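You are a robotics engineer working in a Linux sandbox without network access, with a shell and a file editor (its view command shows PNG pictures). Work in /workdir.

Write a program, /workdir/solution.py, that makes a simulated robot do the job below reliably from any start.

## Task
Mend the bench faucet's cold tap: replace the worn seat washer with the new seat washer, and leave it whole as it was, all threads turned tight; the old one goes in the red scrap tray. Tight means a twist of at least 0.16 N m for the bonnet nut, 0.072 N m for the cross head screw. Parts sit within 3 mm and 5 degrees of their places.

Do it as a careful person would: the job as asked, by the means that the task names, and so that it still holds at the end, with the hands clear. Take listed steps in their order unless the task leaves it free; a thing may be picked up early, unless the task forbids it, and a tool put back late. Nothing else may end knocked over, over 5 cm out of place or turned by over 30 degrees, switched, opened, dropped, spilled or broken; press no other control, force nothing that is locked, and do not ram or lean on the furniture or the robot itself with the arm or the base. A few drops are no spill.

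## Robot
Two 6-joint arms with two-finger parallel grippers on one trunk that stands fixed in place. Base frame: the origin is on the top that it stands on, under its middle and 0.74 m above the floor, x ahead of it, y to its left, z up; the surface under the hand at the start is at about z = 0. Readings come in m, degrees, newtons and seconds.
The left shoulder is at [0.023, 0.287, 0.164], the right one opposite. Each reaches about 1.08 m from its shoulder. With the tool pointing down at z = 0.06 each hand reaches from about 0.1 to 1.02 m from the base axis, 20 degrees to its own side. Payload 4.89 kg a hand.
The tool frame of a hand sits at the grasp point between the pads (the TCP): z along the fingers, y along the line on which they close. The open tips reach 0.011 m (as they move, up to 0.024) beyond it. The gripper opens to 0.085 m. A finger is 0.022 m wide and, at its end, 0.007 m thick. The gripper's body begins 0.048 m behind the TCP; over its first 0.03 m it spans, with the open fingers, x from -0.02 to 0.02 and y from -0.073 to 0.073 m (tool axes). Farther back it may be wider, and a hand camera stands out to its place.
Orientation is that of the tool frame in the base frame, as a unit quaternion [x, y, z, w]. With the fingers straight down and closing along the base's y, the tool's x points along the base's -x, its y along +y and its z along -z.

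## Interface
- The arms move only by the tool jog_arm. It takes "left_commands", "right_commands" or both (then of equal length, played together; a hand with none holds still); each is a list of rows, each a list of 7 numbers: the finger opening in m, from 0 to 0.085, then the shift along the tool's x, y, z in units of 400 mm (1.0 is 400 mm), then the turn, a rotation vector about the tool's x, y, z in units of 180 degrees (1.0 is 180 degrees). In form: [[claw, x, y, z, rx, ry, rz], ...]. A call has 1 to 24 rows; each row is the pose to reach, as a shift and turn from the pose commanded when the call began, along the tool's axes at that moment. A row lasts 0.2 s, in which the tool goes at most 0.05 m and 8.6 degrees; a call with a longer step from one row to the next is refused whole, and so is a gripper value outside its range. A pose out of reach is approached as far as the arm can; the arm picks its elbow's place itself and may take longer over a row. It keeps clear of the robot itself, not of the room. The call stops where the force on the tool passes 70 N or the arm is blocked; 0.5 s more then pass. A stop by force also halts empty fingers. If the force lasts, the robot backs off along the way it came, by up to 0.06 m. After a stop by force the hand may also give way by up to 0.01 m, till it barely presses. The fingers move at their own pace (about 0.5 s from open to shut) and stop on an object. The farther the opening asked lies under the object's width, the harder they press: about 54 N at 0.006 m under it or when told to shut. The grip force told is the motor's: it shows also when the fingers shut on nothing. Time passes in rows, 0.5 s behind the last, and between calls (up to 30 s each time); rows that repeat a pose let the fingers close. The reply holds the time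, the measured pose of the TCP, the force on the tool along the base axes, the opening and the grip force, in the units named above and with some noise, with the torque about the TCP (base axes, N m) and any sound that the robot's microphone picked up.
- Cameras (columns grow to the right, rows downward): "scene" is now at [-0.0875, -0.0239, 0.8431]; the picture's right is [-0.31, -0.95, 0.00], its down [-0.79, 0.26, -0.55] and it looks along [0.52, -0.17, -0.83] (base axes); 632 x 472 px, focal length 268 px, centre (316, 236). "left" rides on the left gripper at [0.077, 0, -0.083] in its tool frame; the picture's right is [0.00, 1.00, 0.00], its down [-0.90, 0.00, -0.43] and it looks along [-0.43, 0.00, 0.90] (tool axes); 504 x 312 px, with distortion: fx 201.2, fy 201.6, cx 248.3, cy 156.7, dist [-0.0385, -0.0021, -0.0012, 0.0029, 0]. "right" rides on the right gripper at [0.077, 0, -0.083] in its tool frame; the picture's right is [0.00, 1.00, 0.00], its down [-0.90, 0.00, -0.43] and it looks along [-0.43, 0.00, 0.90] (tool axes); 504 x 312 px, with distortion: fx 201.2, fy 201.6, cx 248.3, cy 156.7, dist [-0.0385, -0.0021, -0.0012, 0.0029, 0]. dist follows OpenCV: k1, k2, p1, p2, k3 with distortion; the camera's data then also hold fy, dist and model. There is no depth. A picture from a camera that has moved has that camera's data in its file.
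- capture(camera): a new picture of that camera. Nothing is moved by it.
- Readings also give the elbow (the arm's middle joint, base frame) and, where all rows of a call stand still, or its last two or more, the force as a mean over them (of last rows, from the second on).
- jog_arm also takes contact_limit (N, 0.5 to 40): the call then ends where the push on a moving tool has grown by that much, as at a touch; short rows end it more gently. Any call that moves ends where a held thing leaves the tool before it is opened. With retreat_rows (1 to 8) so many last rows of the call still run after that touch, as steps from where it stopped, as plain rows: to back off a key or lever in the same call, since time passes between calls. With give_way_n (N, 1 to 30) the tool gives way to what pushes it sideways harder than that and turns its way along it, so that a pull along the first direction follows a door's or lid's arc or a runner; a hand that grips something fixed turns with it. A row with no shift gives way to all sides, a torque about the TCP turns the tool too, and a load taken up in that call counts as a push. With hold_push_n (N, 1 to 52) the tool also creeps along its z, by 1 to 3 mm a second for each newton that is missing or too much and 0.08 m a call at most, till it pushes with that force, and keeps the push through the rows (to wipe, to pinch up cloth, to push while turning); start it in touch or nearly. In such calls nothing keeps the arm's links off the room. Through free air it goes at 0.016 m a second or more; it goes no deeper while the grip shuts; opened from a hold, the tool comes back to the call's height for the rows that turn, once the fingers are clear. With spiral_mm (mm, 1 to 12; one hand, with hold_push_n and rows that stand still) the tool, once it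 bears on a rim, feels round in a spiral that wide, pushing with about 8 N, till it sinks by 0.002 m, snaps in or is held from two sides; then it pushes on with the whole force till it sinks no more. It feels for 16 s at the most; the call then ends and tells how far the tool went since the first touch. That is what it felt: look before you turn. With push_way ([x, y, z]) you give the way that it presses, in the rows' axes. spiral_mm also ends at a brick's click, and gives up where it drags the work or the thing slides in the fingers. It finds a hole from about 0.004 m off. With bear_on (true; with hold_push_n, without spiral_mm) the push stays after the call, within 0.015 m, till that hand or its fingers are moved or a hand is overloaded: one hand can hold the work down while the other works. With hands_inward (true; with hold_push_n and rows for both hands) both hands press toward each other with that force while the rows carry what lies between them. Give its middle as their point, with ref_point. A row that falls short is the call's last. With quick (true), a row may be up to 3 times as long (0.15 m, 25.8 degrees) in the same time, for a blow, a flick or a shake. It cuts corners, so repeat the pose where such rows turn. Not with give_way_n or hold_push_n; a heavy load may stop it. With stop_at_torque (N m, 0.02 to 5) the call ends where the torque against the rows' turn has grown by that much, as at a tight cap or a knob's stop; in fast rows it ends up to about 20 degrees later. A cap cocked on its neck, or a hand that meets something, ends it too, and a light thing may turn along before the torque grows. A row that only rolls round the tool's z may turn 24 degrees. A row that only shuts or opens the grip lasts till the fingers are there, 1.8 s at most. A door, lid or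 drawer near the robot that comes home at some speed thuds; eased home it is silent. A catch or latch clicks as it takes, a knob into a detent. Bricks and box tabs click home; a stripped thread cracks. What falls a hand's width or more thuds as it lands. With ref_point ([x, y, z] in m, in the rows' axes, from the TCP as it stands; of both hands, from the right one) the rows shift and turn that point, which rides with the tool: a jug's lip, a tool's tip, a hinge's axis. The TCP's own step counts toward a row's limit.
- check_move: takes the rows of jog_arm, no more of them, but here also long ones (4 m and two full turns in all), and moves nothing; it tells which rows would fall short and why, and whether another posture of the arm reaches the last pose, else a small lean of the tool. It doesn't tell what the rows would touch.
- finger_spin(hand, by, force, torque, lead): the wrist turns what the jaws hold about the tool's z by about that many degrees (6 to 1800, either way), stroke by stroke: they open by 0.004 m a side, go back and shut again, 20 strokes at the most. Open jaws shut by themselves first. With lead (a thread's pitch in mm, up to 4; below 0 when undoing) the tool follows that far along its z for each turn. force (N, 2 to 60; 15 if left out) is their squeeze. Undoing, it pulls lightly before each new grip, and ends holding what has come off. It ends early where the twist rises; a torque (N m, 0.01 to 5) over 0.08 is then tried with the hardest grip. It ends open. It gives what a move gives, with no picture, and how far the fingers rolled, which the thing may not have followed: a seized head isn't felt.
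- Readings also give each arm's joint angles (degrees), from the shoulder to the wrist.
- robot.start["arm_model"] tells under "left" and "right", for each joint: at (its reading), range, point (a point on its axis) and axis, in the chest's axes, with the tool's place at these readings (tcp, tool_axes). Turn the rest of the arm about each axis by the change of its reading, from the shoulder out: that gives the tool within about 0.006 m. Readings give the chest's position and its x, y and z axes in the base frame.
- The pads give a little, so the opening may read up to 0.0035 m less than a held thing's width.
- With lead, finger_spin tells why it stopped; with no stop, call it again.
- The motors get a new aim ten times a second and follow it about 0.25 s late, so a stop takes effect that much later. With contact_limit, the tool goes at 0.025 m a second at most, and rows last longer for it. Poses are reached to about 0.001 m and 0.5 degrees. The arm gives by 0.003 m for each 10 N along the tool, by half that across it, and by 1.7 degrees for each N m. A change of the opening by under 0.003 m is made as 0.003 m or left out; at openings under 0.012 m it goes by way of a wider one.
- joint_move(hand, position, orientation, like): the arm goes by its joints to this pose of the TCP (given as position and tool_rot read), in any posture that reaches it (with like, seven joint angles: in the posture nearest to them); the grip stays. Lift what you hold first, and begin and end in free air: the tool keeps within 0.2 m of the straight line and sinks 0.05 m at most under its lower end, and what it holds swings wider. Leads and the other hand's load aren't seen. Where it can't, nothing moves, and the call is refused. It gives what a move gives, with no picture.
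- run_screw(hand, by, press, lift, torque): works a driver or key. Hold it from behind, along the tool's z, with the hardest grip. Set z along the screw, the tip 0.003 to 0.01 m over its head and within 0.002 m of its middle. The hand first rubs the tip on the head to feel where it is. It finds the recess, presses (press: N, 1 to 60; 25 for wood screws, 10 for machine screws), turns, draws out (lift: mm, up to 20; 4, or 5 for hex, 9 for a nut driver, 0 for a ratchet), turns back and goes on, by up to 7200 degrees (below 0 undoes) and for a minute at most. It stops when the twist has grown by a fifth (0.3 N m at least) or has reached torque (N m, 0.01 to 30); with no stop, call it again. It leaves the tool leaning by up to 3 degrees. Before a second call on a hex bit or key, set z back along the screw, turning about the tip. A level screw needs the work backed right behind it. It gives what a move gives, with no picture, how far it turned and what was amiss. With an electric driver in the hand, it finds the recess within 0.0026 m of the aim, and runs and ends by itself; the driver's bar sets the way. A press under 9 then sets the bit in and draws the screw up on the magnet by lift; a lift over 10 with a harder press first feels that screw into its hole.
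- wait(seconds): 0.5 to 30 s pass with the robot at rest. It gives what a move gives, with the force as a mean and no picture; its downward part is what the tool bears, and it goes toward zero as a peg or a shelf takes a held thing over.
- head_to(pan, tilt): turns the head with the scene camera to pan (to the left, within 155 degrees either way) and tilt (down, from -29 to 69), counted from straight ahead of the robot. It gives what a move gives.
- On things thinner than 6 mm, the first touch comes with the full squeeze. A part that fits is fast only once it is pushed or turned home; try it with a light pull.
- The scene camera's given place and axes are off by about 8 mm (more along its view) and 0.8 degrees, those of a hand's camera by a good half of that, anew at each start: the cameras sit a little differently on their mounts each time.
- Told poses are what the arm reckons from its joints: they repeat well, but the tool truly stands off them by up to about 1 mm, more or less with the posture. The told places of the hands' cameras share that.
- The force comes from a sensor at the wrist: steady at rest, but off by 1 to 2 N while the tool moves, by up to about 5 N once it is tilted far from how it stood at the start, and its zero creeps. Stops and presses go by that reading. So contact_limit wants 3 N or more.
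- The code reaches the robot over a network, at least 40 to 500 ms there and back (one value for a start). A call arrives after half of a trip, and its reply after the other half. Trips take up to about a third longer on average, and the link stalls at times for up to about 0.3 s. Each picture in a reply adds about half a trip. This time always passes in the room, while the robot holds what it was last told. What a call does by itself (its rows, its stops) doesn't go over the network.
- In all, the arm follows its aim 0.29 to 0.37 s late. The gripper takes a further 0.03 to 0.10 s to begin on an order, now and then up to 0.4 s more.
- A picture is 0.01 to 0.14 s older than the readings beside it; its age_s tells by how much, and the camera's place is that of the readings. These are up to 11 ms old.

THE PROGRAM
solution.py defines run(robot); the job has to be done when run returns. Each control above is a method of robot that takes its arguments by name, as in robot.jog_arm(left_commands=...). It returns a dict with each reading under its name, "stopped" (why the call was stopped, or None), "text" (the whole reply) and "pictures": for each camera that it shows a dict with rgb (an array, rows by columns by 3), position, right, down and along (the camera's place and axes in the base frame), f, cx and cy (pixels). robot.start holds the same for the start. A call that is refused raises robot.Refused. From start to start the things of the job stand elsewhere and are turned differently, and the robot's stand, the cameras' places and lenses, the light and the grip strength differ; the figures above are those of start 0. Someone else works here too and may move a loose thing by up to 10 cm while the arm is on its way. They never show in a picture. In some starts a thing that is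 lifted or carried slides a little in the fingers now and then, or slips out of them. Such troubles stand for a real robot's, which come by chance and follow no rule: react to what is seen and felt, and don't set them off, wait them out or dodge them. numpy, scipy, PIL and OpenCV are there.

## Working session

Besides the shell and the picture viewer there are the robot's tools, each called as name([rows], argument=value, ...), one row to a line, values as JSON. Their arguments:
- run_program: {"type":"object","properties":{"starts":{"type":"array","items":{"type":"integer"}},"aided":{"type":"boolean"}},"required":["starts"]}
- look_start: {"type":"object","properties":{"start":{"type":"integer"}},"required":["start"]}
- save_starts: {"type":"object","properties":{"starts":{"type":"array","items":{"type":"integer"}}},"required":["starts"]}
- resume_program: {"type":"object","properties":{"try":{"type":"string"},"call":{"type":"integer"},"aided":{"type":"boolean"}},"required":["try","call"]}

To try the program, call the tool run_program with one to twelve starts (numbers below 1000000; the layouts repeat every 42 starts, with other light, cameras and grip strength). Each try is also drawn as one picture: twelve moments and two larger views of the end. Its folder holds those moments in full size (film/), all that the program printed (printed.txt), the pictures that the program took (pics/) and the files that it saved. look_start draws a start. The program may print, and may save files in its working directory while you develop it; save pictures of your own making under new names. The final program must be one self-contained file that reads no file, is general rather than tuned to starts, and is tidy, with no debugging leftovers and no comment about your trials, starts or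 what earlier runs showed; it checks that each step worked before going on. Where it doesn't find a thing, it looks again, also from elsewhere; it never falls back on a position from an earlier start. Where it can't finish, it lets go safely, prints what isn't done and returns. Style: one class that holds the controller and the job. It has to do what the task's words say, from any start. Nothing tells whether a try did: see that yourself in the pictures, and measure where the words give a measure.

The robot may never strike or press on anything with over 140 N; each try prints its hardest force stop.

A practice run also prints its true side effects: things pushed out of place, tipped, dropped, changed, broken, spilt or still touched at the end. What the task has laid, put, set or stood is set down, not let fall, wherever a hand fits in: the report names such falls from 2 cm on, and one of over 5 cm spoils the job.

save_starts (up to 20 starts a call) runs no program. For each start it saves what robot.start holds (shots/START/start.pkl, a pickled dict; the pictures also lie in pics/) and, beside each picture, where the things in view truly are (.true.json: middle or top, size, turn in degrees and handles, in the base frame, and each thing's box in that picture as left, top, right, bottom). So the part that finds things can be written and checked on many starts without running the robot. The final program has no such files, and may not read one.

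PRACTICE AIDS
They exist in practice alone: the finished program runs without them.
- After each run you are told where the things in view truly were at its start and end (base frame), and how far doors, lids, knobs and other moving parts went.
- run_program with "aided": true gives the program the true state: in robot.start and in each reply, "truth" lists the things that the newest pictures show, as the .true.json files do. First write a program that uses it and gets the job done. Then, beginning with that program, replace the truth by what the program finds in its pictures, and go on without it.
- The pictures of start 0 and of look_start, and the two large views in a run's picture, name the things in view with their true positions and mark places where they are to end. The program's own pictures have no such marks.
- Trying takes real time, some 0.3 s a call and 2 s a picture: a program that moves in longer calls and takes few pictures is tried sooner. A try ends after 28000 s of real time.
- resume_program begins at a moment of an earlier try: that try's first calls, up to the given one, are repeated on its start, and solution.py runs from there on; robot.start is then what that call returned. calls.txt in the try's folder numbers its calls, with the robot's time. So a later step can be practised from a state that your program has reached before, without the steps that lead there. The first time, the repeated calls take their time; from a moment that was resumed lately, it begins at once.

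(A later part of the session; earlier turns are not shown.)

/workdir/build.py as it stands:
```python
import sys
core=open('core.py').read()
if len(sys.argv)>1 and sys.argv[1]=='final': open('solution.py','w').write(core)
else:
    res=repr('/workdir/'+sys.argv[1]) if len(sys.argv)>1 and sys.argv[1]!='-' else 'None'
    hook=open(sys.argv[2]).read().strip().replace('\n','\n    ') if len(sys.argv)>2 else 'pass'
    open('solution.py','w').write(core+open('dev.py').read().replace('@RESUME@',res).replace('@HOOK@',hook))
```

```bash
cd /workdir && wc -l core.py dev.py build.py && sed -n 1,520p core.py
```

```text
 1190 core.py
   98 dev.py
    7 build.py
 1295 total
"""Replaces the seat washer of the bench faucet's cold tap.

A pose is (x, y, z, yaw, lean): the TCP in the base frame in metres, then the turn about the
vertical and the lean about the closing line in degrees. At yaw 0 and lean 0 the fingers point
down and close along y; a positive lean tips the hand so that its camera is on top.
"""
from collections import namedtuple

import cv2
import numpy as np
from scipy import ndimage
from scipy.optimize import least_squares
from scipy.spatial import cKDTree
from scipy.spatial.transform import Rotation

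UP = np.array([0.0, 0.0, 1.0])
SIDE = {"left": 1, "right": -1}
OTHER = {"left": "right", "right": "left"}
OPEN = 0.085
FINGER_REACH = 0.0245
FINGER_HALF_WIDTH = 0.011
GIVE = 1 / 2700  # metres that the arm yields along the tool for each newton
WRIST_RANGE = 163
MARGIN = 0.025  # least distance of the arm from the room

# Balls (x, y, z, radius) that cover the wrist, the gripper's body and its camera, in tool axes.
HAND_BALLS = [(0, 0, z, 0.04) for z in (-0.262, -0.22, -0.18, -0.14, -0.1)] + [
    (0, 0.045, -0.065, 0.02), (0, -0.045, -0.065, 0.02), (0.077, 0, -0.09, 0.022)]
LOOKOUT = {"left": (0.34, 0.25, 0.40, 0, 12), "right": (0.34, -0.25, 0.40, 0, 12)}
REST = {"left": (0.49, 0.287, 0.78, 0, -60), "right": (0.40, -0.72, 0.40, -45, 0)}

# width: across the grip; grip: opening asked to hold it; foot: height of its underside when fitted;
# hang: TCP over its underside; sight: height over its underside of the middle of what a picture shows.
Part = namedtuple("Part", "name width length grip foot hang sight")
CAP = Part("blue cap", 0.022, 0.014, 0.015, 0.137, 0.029, 0.007)
HANDLE = Part("handle", 0.040, 0.048, 0.0, 0.092, 0.039, 0.042)
NUT = Part("bonnet nut", 0.028, 0.026, 0.0, 0.086, 0.0325, 0.013)
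CARTRIDGE = Part("cartridge", 0.021, 0.041, 0.0, 0.093, 0.0275, 0.017)
WORN_WASHER = Part("worn washer", 0.014, 0.011, 0.007, 0.090, 0.0278, 0.006)
NEW_WASHER = Part("new washer", 0.014, 0.011, 0.007, 0.090, 0.0278, 0.006)
DRIVER = Part("screwdriver", 0.027, 0.137, 0.0, 0.017, 0.107, 0.088)

# Counted from a part's fitted height, clear: where it is free of the tap; slack: where it is surely in.
# sink: how far under its rim it is once in; shove: force to get it in, with the grip; push: force to get
# it home, with the fingertips; top: height that these meet, opened by spread.
Fit = namedtuple("Fit", "clear slack sink shove push top spread")
FITS = {
    NEW_WASHER: Fit(0.012, 0.0010, 0.0018, 14, 25, 0.1005, 0.0),
    CARTRIDGE: Fit(0.017, 0.0028, 0.0045, 0, 47, 0.1335, 0.0),
    NUT: Fit(0.057, 0.0160, None, 0, 0, 0.1120, 0.018),
    HANDLE: Fit(0.051, 0.0120, None, 0, 20, 0.1395, 0.018),
    CAP: Fit(0.014, 0.0010, 0.0015, 25, 47, 0.1495, 0.0),
}

CAP_HEIGHT = 0.145
TAP_SPACING = 0.102
FAUCET_TOP = 0.155
BOARD_TOP = 0.009
STAND_TOP = 0.059
BENCH = ((0.3, 0), (0.3, 0.8), 0.001)  # middle, half size and cell of a plan view of the whole bench
TRAY_SIZE = (0.10, 0.14)
TRAY_RIM = 0.022
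HANDLE_TOP = 0.140
SCREW_TIGHT = 0.138  # height of the driver's tip in the tight screw
SCREW_TRAVEL = 0.005
SCREW_PITCH = 0.0008
SCREW_TWIST = 0.18
NUT_PITCH = 0.0015
NUT_TWIST = 0.38

Blob = namedtuple("Blob", "centre short long angle fill")
# Where a loose part rests, and the points of its neighbours counted from there.
Place = namedtuple("Place", "foot around", defaults=[np.zeros((0, 3))])


def unit(degrees):
    """Level unit vectors of these headings."""
    angle = np.radians(degrees)
    return np.stack([np.cos(angle), np.sin(angle), 0 * angle], -1)


def frame(pose):
    """Tool axes (as columns) of a pose or of an array of poses."""
    pose = np.asarray(pose, float)
    lean = np.radians(pose[..., 4:5])
    y = unit(pose[..., 3] + 90)
    z = -np.sin(lean) * unit(pose[..., 3]) - np.cos(lean) * UP
    return np.stack([np.cross(y, z), y, z], -1)


def pose_at(place, height, yaw, lean=0.0):
    return np.array([place[0], place[1], height, yaw, lean], float)


def shifted(pose, up=0.0, turn=0.0, back=0.0):
    """The pose raised, turned about the vertical, or drawn back along the fingers."""
    return pose + [*(up * UP - back * frame(pose)[:, 2]), turn, 0]


def distance(a, b):
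    """Level distance between places."""
    return np.linalg.norm(np.asarray(a)[..., :2] - np.asarray(b)[..., :2], axis=-1)


class FaucetMender:
    """Controller and job: one hand works at a time while the other rests out of its way."""

    def __init__(self, robot):
        self.robot = robot
        self.readings = robot.start
        chest = np.array(robot.start["chest position"])
        self.base = {h: chest + robot.start["arm_model"][h]["point"][0] for h in SIDE}
        self.hand = self.worker = "left"
        self.gap = {hand: OPEN for hand in SIDE}
        self.pose = self.aim = self.held = None
        self.tint, self.camera_error = {}, {}
        self.tap = self.tap_yaw = self.tray = self.driver = self.driver_yaw = None
        self.wall = self.free = self.room = None
        self.axis_touches = []
        self.loose, self.parked, self.fitted_yaw = {}, {}, {}
        self.tip = np.array([0.0, 0.0, DRIVER.hang])
        self.todo = [
            ("survey the bench", "survey", ()),
            ("lay the new washer ready", "lay_washer_ready", ()),
            ("find the cold tap's axis", "find_axis", ()),
            ("take off the cap", "take_off", (CAP,)),
            ("undo the screw and take off the handle", "take_off_handle", ()),
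            ("take off the bonnet nut", "take_off_nut", ()),
            ("pull the cartridge", "take_off", (CARTRIDGE,)),
            ("put the worn washer in the scrap tray", "scrap_worn_washer", ()),
            ("fit the new washer", "refit", (NEW_WASHER,)),
            ("fit the cartridge", "refit", (CARTRIDGE,)),
            ("fit and tighten the bonnet nut", "refit_nut", ()),
            ("fit the handle", "refit", (HANDLE,)),
            ("tighten the screw", "tighten_screw", ()),
            ("fit the cap", "refit", (CAP,)),
            ("clear the hand", "clear_hand", ()),
        ]

    # ------------------------------------------------------------------ moving

    def reading(self, name, hand=None):
        return np.array(self.readings[f"{hand or self.hand}_{name}"], float)

    def height(self):
        return self.reading("position")[2]

    def measured_axes(self, hand=None):
        return Rotation.from_quat(self.reading("tool_rot", hand)).as_matrix()

    def measured_pose(self, hand=None):
        """The pose as read, its yaw counted on in the way that the wrist is wound."""
        hand = hand or self.hand
        axes, joints = self.measured_axes(hand), self.reading("joint angles", hand)
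        yaw = np.degrees(np.arctan2(-axes[0, 1], axes[1, 1]))
        wound = SIDE[hand] * (joints[-1] - joints[0])
        lean = np.degrees(np.arctan2(-axes[:, 2] @ unit(yaw), -axes[2, 2]))
        return np.array([*self.reading("position", hand), wound + (yaw - wound + 180) % 360 - 180, lean])

    def resync(self, share=1.0):
        """Draws the reckoned command toward the measured pose; right while nothing presses on the tool."""
        pose, axes = self.measured_pose(), self.measured_axes()
        if share < 1:
            pose = self.pose + share * (pose - self.pose)
            turn = Rotation.from_matrix(self.aim[1].T @ axes).as_rotvec()
            axes = self.aim[1] @ Rotation.from_rotvec(share * turn).as_matrix()
        self.pose, self.aim = pose, (pose[:3], axes)

    def control(self, hand):
        self.hand = hand
        self.resync()

    def rows_to(self, poses):
        place, axes = self.aim
        shifts = (poses[:, :3] - place) @ axes / 0.4
        turns = Rotation.from_matrix(axes.T @ frame(poses)).as_rotvec() / np.pi
        return np.column_stack([np.full(len(poses), self.gap[self.hand]), shifts, turns])

    def jog(self, rows, **options):
        """Plays rows on the working hand. False if one of the stops asked for ended them."""
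        commands = {self.hand + "_commands": np.asarray(rows, float).tolist()}
        self.readings = self.robot.jog_arm(**commands, **options)
        stop = self.readings["stopped"]
        short = "out of reach" in self.readings["text"]
        if stop or short:
            self.resync()
        if self.held and not self.grips(self.held):
            part, self.held = self.held, None
            raise RuntimeError(f"the {part.name} has left the fingers")
        if stop and not {"contact_limit", "stop_at_torque"} & set(options):
            raise RuntimeError(f"the {self.hand} arm was stopped: {stop}")
        if short and not stop:
            raise RuntimeError(f"the {self.hand} arm fell short of its aim")
        return not stop

    def follow(self, target, step=0.04, **options):
        """Goes straight from the commanded pose to the target. False if a touch ended it."""
        change = target - self.pose
        count = int(max(np.linalg.norm(change[:3]) / step, np.hypot(*change[3:]) / 8)) + 1
        path = self.pose + change * np.r_[np.arange(1, count + 1) / count, 1][:, None]
        for poses in np.array_split(path, (len(path) + 20) // 21):
            if not self.jog(self.rows_to(poses), **options):
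                return False
            self.pose, self.aim = poses[-1], (poses[-1, :3], frame(poses[-1]))
        return True

    def move(self, target, step=0.04):
        """A straight move that ends in free air."""
        self.follow(target, step)
        self.resync(0.3)

    def settle(self, target):
        """Moves in free air until the measured place is the target."""
        for _ in range(4):
            self.move(target)
            if np.linalg.norm(self.reading("position") - target[:3]) < 0.0007:
                break

    def feel(self, target, force=4):
        """Goes slowly toward the target until something is touched. True if it got there."""
        return self.follow(target, step=0.004, contact_limit=force)

    def roll(self, turn, up=0.0, pivot=(0, 0, 0), **options):
        """Turns the upright hand about the vertical through a pivot (tool axes). False if a stop ended it."""
        pivot = np.array([pivot[0], pivot[1], 0.0])
        count = int(abs(turn) / np.clip(0.06 / (np.linalg.norm(pivot) + 1e-6), 8, 23)) + 1
        if pivot.any():
            options["ref_point"] = pivot.tolist()
        for steps in np.array_split(np.ones(count), (count + 21) // 22):
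            share = np.cumsum(np.r_[steps, 0, 0]) / count
            rows = np.zeros((len(share), 7))
            rows[:, 0], rows[:, 3], rows[:, 6] = self.gap[self.hand], -up / 0.4 * share, -turn / 180 * share
            if not self.jog(rows, **options):
                return False
            place, axes = self.aim
            turned = axes @ Rotation.from_euler("z", -turn * share[-1], degrees=True).as_matrix()
            self.aim = (place + (axes - turned) @ pivot - up * share[-1] * axes[:, 2], turned)
            self.pose = np.array([*self.aim[0], self.pose[3] + turn * share[-1], self.pose[4]])
        return True

    def rise(self, up, step=0.015):
        self.move(shifted(self.pose, up=up), step)

    def bear(self, force):
        """Presses down with about this force on what the tool stands on; a negative force pulls."""
        self.follow(np.r_[self.pose[:2], self.height() - force * GIVE, self.pose[3:]], step=0.003)

    def relax(self):
        """Takes all strain off a hand that holds something fixed."""
        self.follow(self.measured_pose() * [1, 1, 1, 1, 0], step=0.003)

    def touch_down(self, pose, above, below=0.005):
        """Comes down on something from above the pose. Gives how far over the pose it touched."""
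        self.settle(shifted(pose, up=above))
        self.feel(shifted(pose, up=-below))
        return self.height() - pose[2]

    def turn_to(self, yaw):
        if abs(yaw - self.pose[3]) > 1:
            self.roll(yaw - self.pose[3])

    def set_fingers(self, gap):
        self.gap[self.hand] = gap
        self.jog([[gap, 0, 0, 0, 0, 0, 0]] * 4)

    def grips(self, part):
        gap = self.reading("finger_gap")
        return part.width - 0.006 < gap < part.width + 0.006 and gap > part.grip + 0.0012

    def open_for(self, part, spare=0.015):
        self.held = None
        self.set_fingers(part.width + spare)

    def close_on(self, part):
        self.set_fingers(part.grip)
        self.held = part if self.grips(part) else None
        return self.held is not None

    # ---------------------------------------------------------------- planning

    def heading(self, hand, wrist):
        """Direction of the arm's upright plane for this place of the wrist."""
        out = np.asarray(wrist)[..., :2] - self.base[hand][:2]
        aside = np.arcsin(np.minimum(1, 0.1333 / np.linalg.norm(out, axis=-1)))
        return np.degrees(np.arctan2(out[..., 1], out[..., 0]) + SIDE[hand] * aside)

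    def yaws_at(self, place, yaw, period, near=None):
        """The yaws like this one that the wrist allows at a place, those nearest to near first."""
        middle = self.heading(self.hand, place)
        yaws = middle - WRIST_RANGE + (yaw - middle + WRIST_RANGE) % period + np.arange(0, 360, period)
        yaws = yaws[yaws <= middle + WRIST_RANGE]
        return sorted(yaws, key=lambda y: abs(y - (middle if near is None else near)))

    def arm_balls(self, hand, poses):
        """Centres and radii of balls that cover the arm, and how far it is from its own limits."""
        base, axes = self.base[hand], frame(poses)
        wrist = poses[:, :3] - 0.242 * axes[..., 2]
        heading = self.heading(hand, wrist)
        ahead, inward = unit(heading), unit(heading - 90 * SIDE[hand])
        link = np.cross(axes[..., 2], unit(heading + 90))
        link /= np.linalg.norm(link, axis=1, keepdims=True)
        forearm_end = wrist - 0.0997 * link - 0.1333 * inward
        out, rise = np.sum((forearm_end - base) * ahead, 1), forearm_end[:, 2] - base[2]
        span = np.hypot(out, rise)
        slope = np.arctan2(rise, out) + np.arccos(np.clip((span ** 2 + 0.0268) / (0.85 * span), -1, 1))
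        elbow = base + 0.425 * (np.cos(slope)[:, None] * ahead + np.sin(slope)[:, None] * UP)
        upper = [(base + (elbow - base) * k + 0.15 * inward, 0.06) for k in np.linspace(0, 1, 7)]
        lower = [(elbow + k * inward, 0.055) for k in (0.027, 0.087)]
        lower += [(elbow + (forearm_end - elbow) * k, 0.042) for k in np.linspace(0.15, 1, 6)]
        lower += [(forearm_end + k * inward, 0.04) for k in (-0.013, 0.06, 0.13)]
        tool = [(poses[:, :3] + axes @ ball[:3], ball[3]) for ball in HAND_BALLS]
        centres = np.stack([ball[0] for ball in upper + lower + tool], 1)
        radii = np.array([ball[1] for ball in upper + lower + tool])
        few, last = len(upper), len(tool)
        apart = np.linalg.norm(centres[:, :few, None] - centres[:, None, -last:], axis=-1)
        limits = [(apart - radii[:few, None] - radii[-last:]).min((1, 2)) - 0.003,
                  (distance(centres[:, -last:], base) - radii[-last:]).min(1) - 0.06,
                  0.835 - span, span - 0.135, distance(wrist, base) - 0.13,
                  (WRIST_RANGE + 1 - abs(poses[:, 3] - heading)) * 0.05]
        return centres, radii, np.min(limits, 0)

    def clearance(self, hand, poses):
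        """How far the arm stays from the room, the other arm and its own limits in each pose."""
        centres, radii, own = self.arm_balls(hand, np.atleast_2d(poses))
        idle, idle_radii, _ = self.arm_balls(OTHER[hand], np.array([REST[OTHER[hand]]], float))
        gaps = [self.room.query(centres, distance_upper_bound=0.2)[0], centres[..., 2],
                self.wall - centres[..., 1], distance(centres, (0, 0)) - 0.06,
                (np.linalg.norm(centres[:, :, None] - idle[0], axis=-1) - idle_radii).min(-1)]
        return np.minimum(own, (np.min(gaps, 0) - radii).min(1))

    def reaches(self, corners):
        """Asks the robot whether the working arm gets along these corners and a little below the last."""
        corners = [self.pose, *corners, shifted(corners[-1], up=-0.008)]
        poses = np.concatenate([np.linspace(a, b, 4)[1:] for a, b in zip(corners, corners[1:])])
        return "short" not in self.robot.check_move(**{self.hand + "_commands": self.rows_to(poses).tolist()})["text"]

    def route(self, goal, *onward, margin=MARGIN):
        """Corners of a clear way to the goal, up, across and down, and on from there. None if there is none."""
        level = FAUCET_TOP + 0.03 + (self.held.hang if self.held else FINGER_REACH)
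        above = [shifted(pose, up=max(0, level - pose[2])) for pose in (self.pose, goal)]
        detours = [[pose_at(LOOKOUT[self.hand][:2] + np.array(shift), level + 0.02, (self.pose[3] + goal[3]) / 2)]
                   for shift in ((0.02, 0), (0.02, -0.2 * SIDE[self.hand]))]
        for detour in [[]] + detours:
            corners = [above[0], *detour, above[1], goal, *onward]
            poses = np.concatenate([np.linspace(a, b, 9)[1:] for a, b in zip(corners, corners[1:])])
            if self.clearance(self.hand, poses).min() > margin and self.reaches(corners):
                return corners
        return None

    def travel(self, goal):
        """Goes to a pose in free air over the top of everything on the bench."""
        if distance(goal, self.pose) > 0.015 or abs(goal[4] - self.pose[4]) > 2:
            corners = self.route(goal) or self.route(goal, margin=0.008)
            if not corners:
                raise RuntimeError(f"the {self.hand} arm has no clear way")
            for corner in corners[:-1]:
                if np.abs(corner - self.pose).max() > 0.002 and np.abs(corner - goal).max() > 0:
                    self.move(corner)
        elif abs(goal[4]) < 1:
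            self.turn_to(goal[3])
        self.move(goal)

    def use(self, hand):
        """Makes this the working hand, after putting the other to rest."""
        if hand != self.hand:
            self.travel(np.array(LOOKOUT[self.hand], float))
            self.move(np.array(REST[self.hand], float))
            self.control(hand)
            self.move(np.array(LOOKOUT[hand], float))
        if hand not in self.camera_error:
            self.calibrate_camera()

    def roomy(self, place):
        """Whether the worker can stand upright over this place on the bench at any yaw."""
        middle = self.heading(self.worker, place)
        poses = [pose_at(place, z, middle + turn) for z in (0.022, 0.12, 0.22) for turn in range(-150, 151, 50)]
        return self.clearance(self.worker, poses).min() > MARGIN

    def free_spots(self):
        """Empty places on the mat where the worker has room, those nearest to the tap first."""
        taken = [place.foot for part, place in self.loose.items() if part is not self.held]
        for spot in self.free[np.argsort(distance(self.free, self.tap))]:
            if all(distance(spot, place) > 0.08 for place in taken) and self.roomy(spot):
                yield spot

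    # ------------------------------------------------------------------ seeing

    def snap(self):
        """A picture from the working hand, with colour layers that are zero on the bench's mat."""
        picture = dict(self.robot.capture(camera=self.hand)["pictures"][self.hand])
        logs = np.log(cv2.GaussianBlur(picture["rgb"].astype(np.float32), (0, 0), 0.7) + 4)
        layers = np.dstack([logs[..., 0] - logs[..., 1], logs[..., 2] - logs[..., 1], logs.mean(2)])
        if self.hand not in self.tint:
            bench = layers[:len(layers) * 3 // 5].reshape(-1, 3)
            greenest = np.median(bench[bench[:, 0] < np.percentile(bench[:, 0], 40)], 0)
            self.tint[self.hand] = np.median(bench[abs(bench - greenest)[:, :2].max(1) < 0.1], 0)
        picture["layers"] = layers - self.tint[self.hand]
        picture["error"] = self.camera_error.get(self.hand, np.zeros(6))
        return picture

    @staticmethod
    def camera(picture):
        """Place and axes (as rows) of a picture's camera, corrected for how it sits on its mount."""
        axes = np.array([picture["right"], picture["down"], picture["along"]])
        error = picture["error"]
        return picture["position"] + error[:3] @ axes, Rotation.from_rotvec(error[3:]).as_matrix() @ axes

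    def project(self, picture, places):
        """Pixels (column, row) of places in the base frame."""
        eye, axes = self.camera(picture)
        seen = (places - eye) @ axes.T
        x, y = np.moveaxis(seen[..., :2] / np.maximum(seen[..., 2:], 1e-3), -1, 0)
        k1, k2, p1, p2, k3 = picture["dist"]
        r2 = np.minimum(x * x + y * y, 3)
        scale = 1 + r2 * (k1 + r2 * (k2 + r2 * k3))
        return np.stack([picture["cx"] + picture["f"] * (x * scale + 2 * p1 * x * y + p2 * (r2 + 2 * x * x)),
                         picture["cy"] + picture["fy"] * (y * scale + p1 * (r2 + 2 * y * y) + 2 * p2 * x * y)], -1)

    def plan_view(self, picture, centre, height, half, cell):
        """The picture redrawn from above on a level plane: the cells' places and masks by colour."""
        xs, ys = (c + np.arange(-h, h, cell) for c, h in zip(centre, np.broadcast_to(half, 2)))
        places = np.stack(np.broadcast_arrays(xs[:, None], ys, height), -1)
        pixels = self.project(picture, places).astype(np.float32)
        layers = cv2.remap(picture["layers"], pixels, None, cv2.INTER_LINEAR, borderValue=(np.nan,) * 3)
        red, blue, light = np.moveaxis(layers, -1, 0)
        return {"places": places, "cell": cell, "light": np.nan_to_num(light, nan=-3.0), "brown": red - blue,
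                "mat": (abs(red) < 0.12) & (abs(blue) < 0.14) & (light > -0.9),
                "wood": (red - blue > 0.3) & (abs(red - 0.42) < 0.28) & (abs(blue + 0.37) < 0.33) & (light > -0.75),
                "odd": (abs(red) > 0.16) | (abs(blue) > 0.2) | (abs(light + 0.25) > 0.8),
                "blue": blue - red > 0.5,
                "red": (red > 0.65) & (blue > -0.3),
                "yellow": (blue < -0.75) & (red < 0.7)}

    @staticmethod
    def blobs(view, mask, least):
        """The mask's patches that are at least so wide, measured in metres."""
        found, cell, corner = [], view["cell"], view["places"][0, 0]
        for contour in cv2.findContours(mask.astype(np.uint8), cv2.RETR_EXTERNAL, cv2.CHAIN_APPROX_SIMPLE)[0]:
            outline = np.ascontiguousarray(contour[:, :, ::-1])
            _, (first, second), angle = cv2.minAreaRect(outline)
            if min(first, second) * cell >= least:
                moments = cv2.moments(cv2.convexHull(outline))
                centre = corner + np.array([moments["m10"], moments["m01"], 0]) * cell / moments["m00"]
                found.append(Blob(centre, (min(first, second) + 1) * cell, (max(first, second) + 1) * cell,
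                                  angle + 90 * (second > first), cv2.contourArea(outline) / (first * second)))
        return found

    def cap_blobs(self, view, colour):
        return [blob for blob in self.blobs(view, view[colour], 0.016)
                if blob.short < 0.029 and blob.long < 0.04 and blob.fill > 0.6]

    def find_caps(self, picture):
        """The blue and the red cap, known by their size and their distance from each other."""
        view = self.plan_view(picture, (0.33, 0), CAP_HEIGHT, (0.25, 0.55), 0.001)
        pairs = [(blue.centre, red.centre) for blue in self.cap_blobs(view, "blue")
                 for red in self.cap_blobs(view, "red") if abs(distance(blue.centre, red.centre) - TAP_SPACING) < 0.01]
        return min(pairs, key=lambda pair: abs(distance(*pair) - TAP_SPACING), default=None)

    def find_driver(self, picture, near=(0.33, 0), half=(0.3, 0.75), cell=0.0015):
        """Middle of the driver's yellow handle."""
        view = self.plan_view(picture, near, DRIVER.foot + DRIVER.sight, half, cell)
        blobs = [blob for blob in self.blobs(view, view["yellow"], 0.009) if blob.short < 0.045 and blob.long < 0.13]
        return max(blobs, key=lambda blob: blob.short * blob.long).centre if blobs else None

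    def find_tray(self, picture):
        view = self.plan_view(picture, (0.33, 0), TRAY_RIM, (0.33, 0.8), 0.002)
        misfit = lambda blob: max(abs(blob.short - TRAY_SIZE[0]), abs(blob.long - TRAY_SIZE[1]))
        return min((blob for blob in self.blobs(view, view["red"], 0.07) if misfit(blob) < 0.025 and blob.fill > 0.85),
                   key=misfit, default=None)

    def dark_spots(self, view, size):
        """Lone dark patches about so wide on the mat or on wood, darkest first, each with how brown it is."""
        cells = size / view["cell"]
        smooth = ndimage.gaussian_filter(view["light"], cells / 5.6)
        ring = np.round(1.1 * cells * unit(np.arange(0, 360, 22.5))[:, :2]).astype(int)
        around = lambda layer: np.array([np.roll(layer, shift, (0, 1)) for shift in ring])
        contrast = around(smooth).min(0) - smooth
        peaks = (contrast > 0.3) & (contrast == ndimage.maximum_filter(contrast, int(1.5 * cells)))
        peaks &= around(view["wood"] | view["mat"]).mean(0) > 0.7
        for peak in sorted(map(tuple, np.argwhere(peaks)), key=lambda peak: -contrast[peak]):
            dark = view["light"] < smooth[peak] + 0.6 * contrast[peak]
            dark &= distance(view["places"], view["places"][peak]) < 1.1 * size
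            for blob in self.blobs(view, dark, 0.5 * size):
                if blob.long < 1.55 * size:
                    yield blob, np.median(view["brown"][dark])

    def stands_alone(self, part, picture, seen):
        """Whether what a picture shows at this point is none of the other things on and at the bench."""
        eye = self.camera(picture)[0]
        low, *sight = eye + (seen - eye) * (np.r_[0.01, 0.05:0.15:0.01][:, None] - eye[2]) / (seen[2] - eye[2])
        others = [(place.foot, 0.8 * other.width) for other, place in self.loose.items() if other is not part]
        others += [(self.driver, 0.04), ((0, 0), 0.08)] + [(place, 0.1) for place in self.base.values()]
        return self.room.query(sight)[0].min() > 0.02 and all(distance(low, at) > radius for at, radius in others)

    def find_washer(self, picture, near, half, cell, bias):
        """The black washer, on the board or beside it.

        At the board's edge a positive bias favours its lying on the board, a negative one on the mat.
        """
        view = self.plan_view(picture, near, 0.01, half, cell)
        eye = self.camera(picture)[0]
        patches = ndimage.label(ndimage.binary_opening(view["wood"], iterations=round(0.003 / cell)))[0]
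        for blob, brown in self.dark_spots(view, NEW_WASHER.width):
            if blob.short < 0.0105 or brown > 0.8 or not self.stands_alone(NEW_WASHER, picture, blob.centre):
                continue
            middles = NEW_WASHER.sight + np.array([[0], [BOARD_TOP]])
            low, high = eye + (blob.centre - eye) * (middles - eye[2]) / (0.01 - eye[2]) - NEW_WASHER.sight * UP
            near = (patches > 0) & (distance(view["places"], low) < 0.045)
            board = view["places"][near]
            if len(board) > 20:
                nearest = patches[near] == patches[near][np.argmin(distance(board, low))]
                hull = cv2.convexHull(board[nearest, :2].astype(np.float32))
                inside = sum(cv2.pointPolygonTest(hull, tuple(place[:2]), True) for place in (low, high))
                if inside + 0.007 + bias > 0:
                    return Place(high)
            return Place(low, board[::max(1, len(board) // 1500)] - low)
        return None

    def find_part(self, part, picture, near, half=0.13, cell=0.0005, bias=0.0):
        """The place of a loose part: of the lone patches of its size on the mat, the one nearest to near."""
```

```bash
cd /workdir && sed -n 520,860p core.py
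```

```text
        """The place of a loose part: of the lone patches of its size on the mat, the one nearest to near."""
        if part is NEW_WASHER:
            return self.find_washer(picture, near, half, cell, bias)
        view = self.plan_view(picture, near, part.sight, half, cell)
        steps = round(0.002 / cell)
        odd = ndimage.binary_opening(ndimage.binary_closing(view["odd"], iterations=steps // 2), iterations=steps)
        least, most = sorted([part.width, part.length])
        blobs = [blob for blob in self.blobs(view, odd, 0.7 * least)
                 if blob.short < 1.5 * part.width and blob.long < 1.8 * most and self.stands_alone(part, picture, blob.centre)]
        if not blobs:
            return None
        blob = min(blobs, key=lambda blob: distance(blob.centre, near))
        reach = distance(view["places"], blob.centre)
        around = view["places"][odd & (reach > 0.7 * blob.long) & (reach < most + 0.035)] - blob.centre
        return Place(blob.centre * [1, 1, 0], around[::max(1, len(around) // 1500)])

    def search_part(self, part):
        self.loose[part] = self.search(lambda picture: self.find_part(part, picture, *BENCH), part.name)

    def find_stand_hole(self, near):
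        view = self.plan_view(self.snap(), near, STAND_TOP, 0.03, 0.0003)
        holes = [blob.centre for blob, _ in self.dark_spots(view, 0.007)]
        return min(holes, key=lambda hole: distance(hole, near), default=None)

    def search(self, find, what):
        """Looks from one lookout after another until find sees the thing."""
        for shift in ((0, 0), (-0.04, -0.2), (0.06, -0.05), (0.02, -0.4), (-0.06, 0)):
            lookout = np.array(LOOKOUT[self.hand], float) + [shift[0], shift[1] * SIDE[self.hand], 0, 0, 0]
            if self.room is None:
                self.move(lookout)
            elif self.route(lookout):
                self.travel(lookout)
            found = find(self.snap())
            if found is not None:
                return found
        raise RuntimeError(f"the {what} is not to be seen")

    def calibrate_camera(self):
        """Sights the two caps from all round to learn how the camera sits, and where the taps are."""
        self.open_wide()
        caps = {"blue": self.tap, "red": self.tap - TAP_SPACING * unit(self.tap_yaw)}
        yaws = sorted(self.yaws_at(self.tap, self.tap_yaw, 90))
        sightings = []
        for height, yaw in [(0.32, yaws[2]), (0.32, yaws[0])] + [(0.23, yaw) for yaw in yaws]:
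            self.travel(pose_at(self.tap, height, yaw))
            picture = self.snap()
            for index, (colour, place) in enumerate(caps.items()):
                view = self.plan_view(picture, place, CAP_HEIGHT, 0.035, 0.0004)
                for blob in self.cap_blobs(view, colour)[:1]:
                    sightings.append((picture, index, self.project(picture, blob.centre)))
        seen = np.bincount([index for _, index, _ in sightings], minlength=2)
        if seen.max() < 4:
            raise RuntimeError("the caps are not where they were seen")

        def misfit(guess):
            places = np.column_stack([guess[6:].reshape(2, 2), [CAP_HEIGHT] * 2])
            errors = [self.project({**picture, "error": guess[:6]}, places[index]) - pixel
                      for picture, index, pixel in sightings]
            return np.r_[np.ravel(errors) / 0.6, guess[:3] / 0.004, guess[3:6] / 0.007]

        guess = np.r_[np.zeros(6), caps["blue"][:2], caps["red"][:2]]
        fit = least_squares(misfit, guess, x_scale=0.003, loss="soft_l1").x
        self.camera_error[self.hand] = fit[:6]
        if seen.min() >= 2:
            self.note_taps(fit[6:8], fit[8:10])

    def note_taps(self, cold, hot):
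        self.tap = np.array([cold[0], cold[1], 0])
        self.tap_yaw = np.degrees(np.arctan2(cold[1] - hot[1], cold[0] - hot[0]))

    def map_room(self, pictures):
        """Finds the side wall and the free mat, and stacks points where things stand."""
        cell = 0.01
        views = [self.plan_view(picture, (0.42, 0.05), 0.0, (0.35, 0.9), cell / 2) for picture in pictures]
        mat = ndimage.binary_opening(np.any([view["mat"] for view in views], 0), iterations=2)[::2, ::2]
        wood = ndimage.binary_opening(np.any([view["wood"] for view in views], 0), iterations=2)[::2, ::2]
        places = views[0]["places"][::2, ::2]
        self.wall = places[0, mat.sum(0) >= 5, 1].max() + cell
        self.free = places[ndimage.distance_transform_edt(np.pad(mat, 1))[1:-1, 1:-1] * cell > 0.035]
        patches = ndimage.label(wood)[0]
        board = np.isin(patches, patches[wood & (distance(places, self.driver) < 0.06)])
        low = mat | ndimage.binary_fill_holes(board) | (places[..., 0] < 0.16)
        heights = np.minimum(0.27, 2.5 * cell * (ndimage.distance_transform_edt(~low) - 1))
        along, across = ((places - self.tap) @ unit(self.tap_yaw + turn) for turn in (0, 90))
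        known = (abs(along + 0.05) < 0.17) & (abs(across) < 0.1) | (distance(places, self.tray.centre) < 0.1)
        heights[known] = 0.02 * ~low[known]
        heights[(abs(along + 0.05) < 0.125) & (abs(across) < 0.055)] = 0.06
        spout = [(-0.05 - 0.1 * k, -0.115 * k) for k in np.linspace(0, 1, 9)]
        for a, b in [(0, 0), (-TAP_SPACING, 0)] + spout:
            heights[np.hypot(along - a, across - b) < 0.018] = FAUCET_TOP
        heights[distance(places, self.driver) < 0.018] = FAUCET_TOP
        tops = (places + heights[..., None] * UP).reshape(-1, 3)
        points = (tops - np.arange(0, 0.27, 0.02)[:, None, None] * UP).reshape(-1, 3)
        self.room = cKDTree(points[points[:, 2] > 0.012])

    # ------------------------------------------------------------ handling parts

    def open_wide(self):
        self.gap[self.hand] = OPEN

    def over_tap(self, part, yaw, up=0.0):
        return pose_at(self.tap, part.foot + part.hang + up, yaw)

    def hover_over_tap(self, yaw):
        self.travel(pose_at(self.tap, FAUCET_TOP + 0.03 + (self.held.hang if self.held else FINGER_REACH), yaw))

    def note_axis(self):
        """Shut on something fixed, the hand is drawn onto the tap's axis along the closing line."""
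        self.axis_touches = self.axis_touches[-5:] + [(self.measured_axes()[:2, 1], self.reading("position")[:2])]
        lines = np.array([line for line, _ in self.axis_touches] + list(0.3 * np.eye(2)))
        offsets = [line @ (place - self.tap[:2]) for line, place in self.axis_touches] + [0, 0]
        self.tap = self.tap + [*np.linalg.lstsq(lines, np.array(offsets), rcond=None)[0], 0]

    def grip_at_tap(self, part, yaw):
        self.hover_over_tap(yaw)
        self.open_for(part)
        self.settle(pose_at(self.tap, FAUCET_TOP + 0.003 + FINGER_REACH, yaw))
        if not self.feel(self.over_tap(part, yaw), force=6):
            raise RuntimeError(f"the fingers are in the way of the {part.name}")
        self.settle(self.over_tap(part, yaw))
        if not self.close_on(part):
            raise RuntimeError(f"the {part.name} is not on the tap")

    def pull_free(self, force):
        """Draws the held part up off the tap, with no more than this force. False if it stays."""
        start = self.height()
        self.follow(np.r_[self.pose[:2], start + force * GIVE, self.pose[3:]], step=0.001)
        if self.height() < start + 0.6 * force * GIVE or self.reading("force")[2] < -0.6 * force:
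            self.relax()
            return False
        return self.feel(np.r_[self.pose[:2], FAUCET_TOP + self.held.hang, self.pose[3:]], 12)

    def set_down(self, pose):
        """Lowers the held part until the bench takes it, and lets go. Gives the pose where it did."""
        part = self.held
        self.travel(shifted(pose, up=0.025))
        if self.feel(shifted(pose, up=-0.006)):
            raise RuntimeError(f"the {part.name} met nothing to stand on")
        pose = self.measured_pose()
        self.open_for(part)
        self.move(shifted(pose, up=0.05), step=0.015)
        return pose

    def note_parked(self, part, pose, floor=0.0):
        self.parked[part] = pose_at(pose, floor + part.hang, pose[3])
        self.loose[part] = Place(np.r_[pose[:2], floor])

    def park(self):
        """Stands the held part on a free spot of the mat."""
        part = self.held
        self.fitted_yaw.setdefault(part, self.pose[3])
        for spot in self.free_spots():
            pose = pose_at(spot, part.hang, self.yaws_at(spot, self.pose[3], 15, near=self.pose[3])[0])
            if self.route(pose):
                return self.note_parked(part, self.set_down(pose))
        raise RuntimeError(f"there is no room for the {part.name}")

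    def pick_up(self, part):
        """Takes a part in the way that it was held before if it still stands where it was put, else afresh."""
        pose = self.parked.pop(part, None)
        if pose is not None:
            self.open_wide()
            self.travel(shifted(pose, up=0.06))
            seen = self.find_part(part, self.snap(), pose[:2])
            self.loose[part] = seen or self.loose[part]
            if seen and distance(seen.foot, pose) < 0.009:
                self.open_for(part)
                self.settle(shifted(pose, up=0.05))
                if self.feel(pose, force=5):
                    self.settle(pose)
                    self.close_on(part)
                if not self.held:
                    self.open_for(part)
                    self.rise(0.05)
        if not self.held:
            self.take_loose(part)
        del self.loose[part]
        self.rise(0.03)

    def lower_onto_tap(self, part, yaw):
        """Lowers the held part, feeling round the axis for the way in.

        A part that stops too high may only have slid in the fingers; setting it on its rim tells which it is.
        """
        fit, seat = FITS[part], self.over_tap(part, yaw)
        self.hover_over_tap(yaw)
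        rings = [radius * unit(yaw + turn) for radius in (0.001, 0.002) for turn in np.arange(0, 360, 0.06 / radius)]
        slack = fit.slack
        for trial, shift in enumerate([np.zeros(3)] * 2 + rings):
            if trial % 6 == 1 and fit.sink:
                slack = self.touch_down(seat + [*(0.005 * unit(yaw + 90)), 0, 0], fit.clear) - fit.sink
                self.move(shifted(self.pose, up=0.006))
            self.touch_down(seat + [*shift, 0, 0], fit.clear)
            if fit.shove:
                self.bear(fit.shove)
                self.bear(2)
            if self.height() - seat[2] < slack:
                return
            self.move(shifted(self.pose, up=0.006))
        raise RuntimeError(f"the {part.name} doesn't go into its place")

    def press_home(self, part):
        """Lets go and presses on the part's top with the fingertips. True if it is down as far as it belongs."""
        fit = FITS[part]
        top = pose_at(self.tap, fit.top + FINGER_REACH, self.pose[3])
        self.open_for(part)
        self.move(shifted(top, up=0.014), step=0.015)
        self.set_fingers(fit.spread)
        standing = self.touch_down(top, 0.014)
        if fit.push and standing < 0.006:
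            self.follow(shifted(self.pose, up=-fit.push * GIVE - max(0, standing)), step=0.002)
            self.bear(3)
            standing = self.height() - top[2]
        self.rise(0.012)
        return abs(standing) < 0.0016

    # ------------------------------------------------------------- loose parts

    def loose_grips(self, part):
        """Poses whose fingertips hold a loose part, and their costs: leaning or nearing a neighbour is dear."""
        foot, around = self.loose[part]
        yaws = np.arange(-240.0, 241, 10)
        ahead, across = around @ unit(yaws).T, abs(around @ unit(yaws + 90).T) - part.width / 2 - 0.016
        poses, costs = [], []
        for lean in (0, 15, -15, 25, -25, 35, 45, 55):
            sine, cosine = np.sin(np.radians(lean)), np.cos(np.radians(lean))
            middle = -np.sign(lean) * min(FINGER_HALF_WIDTH, 0.005 + 0.00012 * abs(lean))
            pads = np.clip(middle + np.array([0, 0.004, -0.004, 0.007, -0.007]), -FINGER_HALF_WIDTH, FINGER_HALF_WIDTH)
            beside = abs(ahead - pads[:, None, None] * cosine) - FINGER_HALF_WIDTH * cosine - 0.008 * abs(sine)
            spare = np.maximum(beside, across).min(1, initial=0.006)
            cost = 100 * abs(pads - middle)[:, None] - 250 * spare + 5 * (spare < 0.0015) + 10 * (spare < -0.002)
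            pad = pads[cost.argmin(0), None]
            axes = frame([(0, 0, 0, yaw, lean) for yaw in yaws])
            tips = foot + (0.0015 + FINGER_HALF_WIDTH * abs(sine) + pad * sine) * UP - pad * axes[..., 0]
            poses.append(np.column_stack([tips - FINGER_REACH * axes[..., 2], yaws, np.full(len(yaws), lean)]))
            costs.append(cost.min(0) + 1.5 * (lean != 0) + abs(lean) / 25)
        return np.concatenate(poses), np.concatenate(costs)

    def grip_choices(self, part):
        """For each hand the grips that its arm has room for, best first; the better hand comes first."""
        poses, costs = self.loose_grips(part)
        change, choices = abs(poses[:, 3:] - self.pose[3:]), []
        for hand in SIDE:
            clearance = np.min([self.clearance(hand, poses + [0, 0, up, 0, 0]) for up in (0, 0.08, 0.18)], 0)
            cost = costs + 2 * (hand != self.worker) + 2 * (hand != self.hand) - 30 * np.minimum(clearance, 0.07)
            cost += change.sum(1) / 300 + 0.5 * (change.max(1) > 3)
            order = [k for k in np.argsort(cost) if clearance[k] > MARGIN]
            if order:
                choices.append((cost[order[0]], hand, poses[order]))
        return [choice[1:] for choice in sorted(choices, key=lambda choice: choice[0])]

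    def plan_grip(self, part):
        """Changes to the hand that takes a loose part best, and gives the pose."""
        for hand, poses in self.grip_choices(part):
            self.use(hand)
            for pose in poses[:40]:
                if self.route(shifted(pose, back=0.06), shifted(pose, up=0.05), pose):
                    return pose
        raise RuntimeError(f"no hand can reach the {part.name}")

    def grip_loose(self, part):
        """Shuts a hand on a loose part, wherever and however it lies."""
        biases = [0.0, 0.008, -0.008, 0.0]
        for _ in range(12):
            pose = self.plan_grip(part)
            self.open_wide()
            self.travel(shifted(pose, back=0.06))
            seen = self.find_part(part, self.snap(), self.loose[part].foot, bias=biases[0])
            if not seen:
                self.search_part(part)
                continue
            self.loose[part], hand = seen, self.hand
            better = self.plan_grip(part)
            if hand != self.hand or distance(better, pose) > 0.012 or any(better[3:] != pose[3:]):
                continue
            self.open_for(part)
            self.settle(shifted(better, up=part.length + 0.012))
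            self.feel(better)
            if self.height() < better[2] + 0.003 and self.close_on(part):
                return
            biases.append(biases.pop(0))
            self.open_for(part)
            self.rise(0.05)
        raise RuntimeError(f"the {part.name} can't be gripped")

    def shift_loose(self, lean):
        """Carries the part just gripped to a free spot and sets it down at this lean of the hand."""
        part, held = self.held, self.measured_pose()
        middle = min(part.width, part.length) / 2 * UP
        offset = (self.loose[part].foot + middle - held[:3]) @ frame(held)
        self.move(shifted(held, up=0.03), step=0.01)
        for spot in self.free_spots():
            for yaw in self.yaws_at(spot, held[3], 30, near=held[3]):
                pose = np.r_[spot + middle + 0.001 * UP - frame((0, 0, 0, yaw, lean)) @ offset, yaw, lean]
                if self.route(pose):
                    self.set_down(pose)
                    self.loose[part] = Place(spot)
                    return
        raise RuntimeError(f"there is no room for the {part.name}")

    def take_loose(self, part):
        """Ends with the worker holding the part upright and centred between its fingers."""
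        for _ in range(6):
            self.grip_loose(part)
            pose, (foot, around) = self.measured_pose(), self.loose[part]
            if self.hand != self.worker or abs(pose[4]) > 2 or len(around) or not self.roomy(foot):
                self.shift_loose(pose[4])
                continue
            aside = self.yaws_at(pose, pose[3] + (60 if part is NUT else 90), 180, near=pose[3])[0]
            yaws, gaps = [aside, pose[3]] * (2 if part is NUT else 1), []
            for yaw in yaws:
                self.open_for(part, spare=0.025)
                self.turn_to(yaw)
                self.settle(pose_at(pose, foot[2] + part.hang, yaw))
                self.close_on(part)
                gaps.append(self.reading("finger_gap"))
            self.loose[part] = Place(np.r_[pose[:2], foot[2]])
            if self.held and abs(gaps[-1] - gaps[-2]) < 0.001:
                return
            if self.held:
                self.upend(part, pose_at(pose, pose[2], yaws[int(np.argmax(gaps))]))
        raise RuntimeError(f"the {part.name} can't be stood upright")

    def upend(self, part, pose):
        """Takes the lying part by its round sides and tips it onto its end."""
        self.open_for(part)
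        self.turn_to(pose[3])
        self.settle(pose + [*(0.006 * frame(pose)[:, 0]), 0, 0])
        if self.close_on(part):
            self.shift_loose(62)

    # -------------------------------------------------------------- the driver

    def locate_driver(self, yaw):
        """Two sightings a quarter turn apart: the driver stands where their upright planes cross."""
        self.open_wide()
        for _ in range(4):
            yaws = self.yaws_at(self.driver, yaw + 90, 180, near=yaw)[:1] + [yaw]
            planes = []
            for look in yaws:
                self.travel(pose_at(self.driver, 0.22, look))
```

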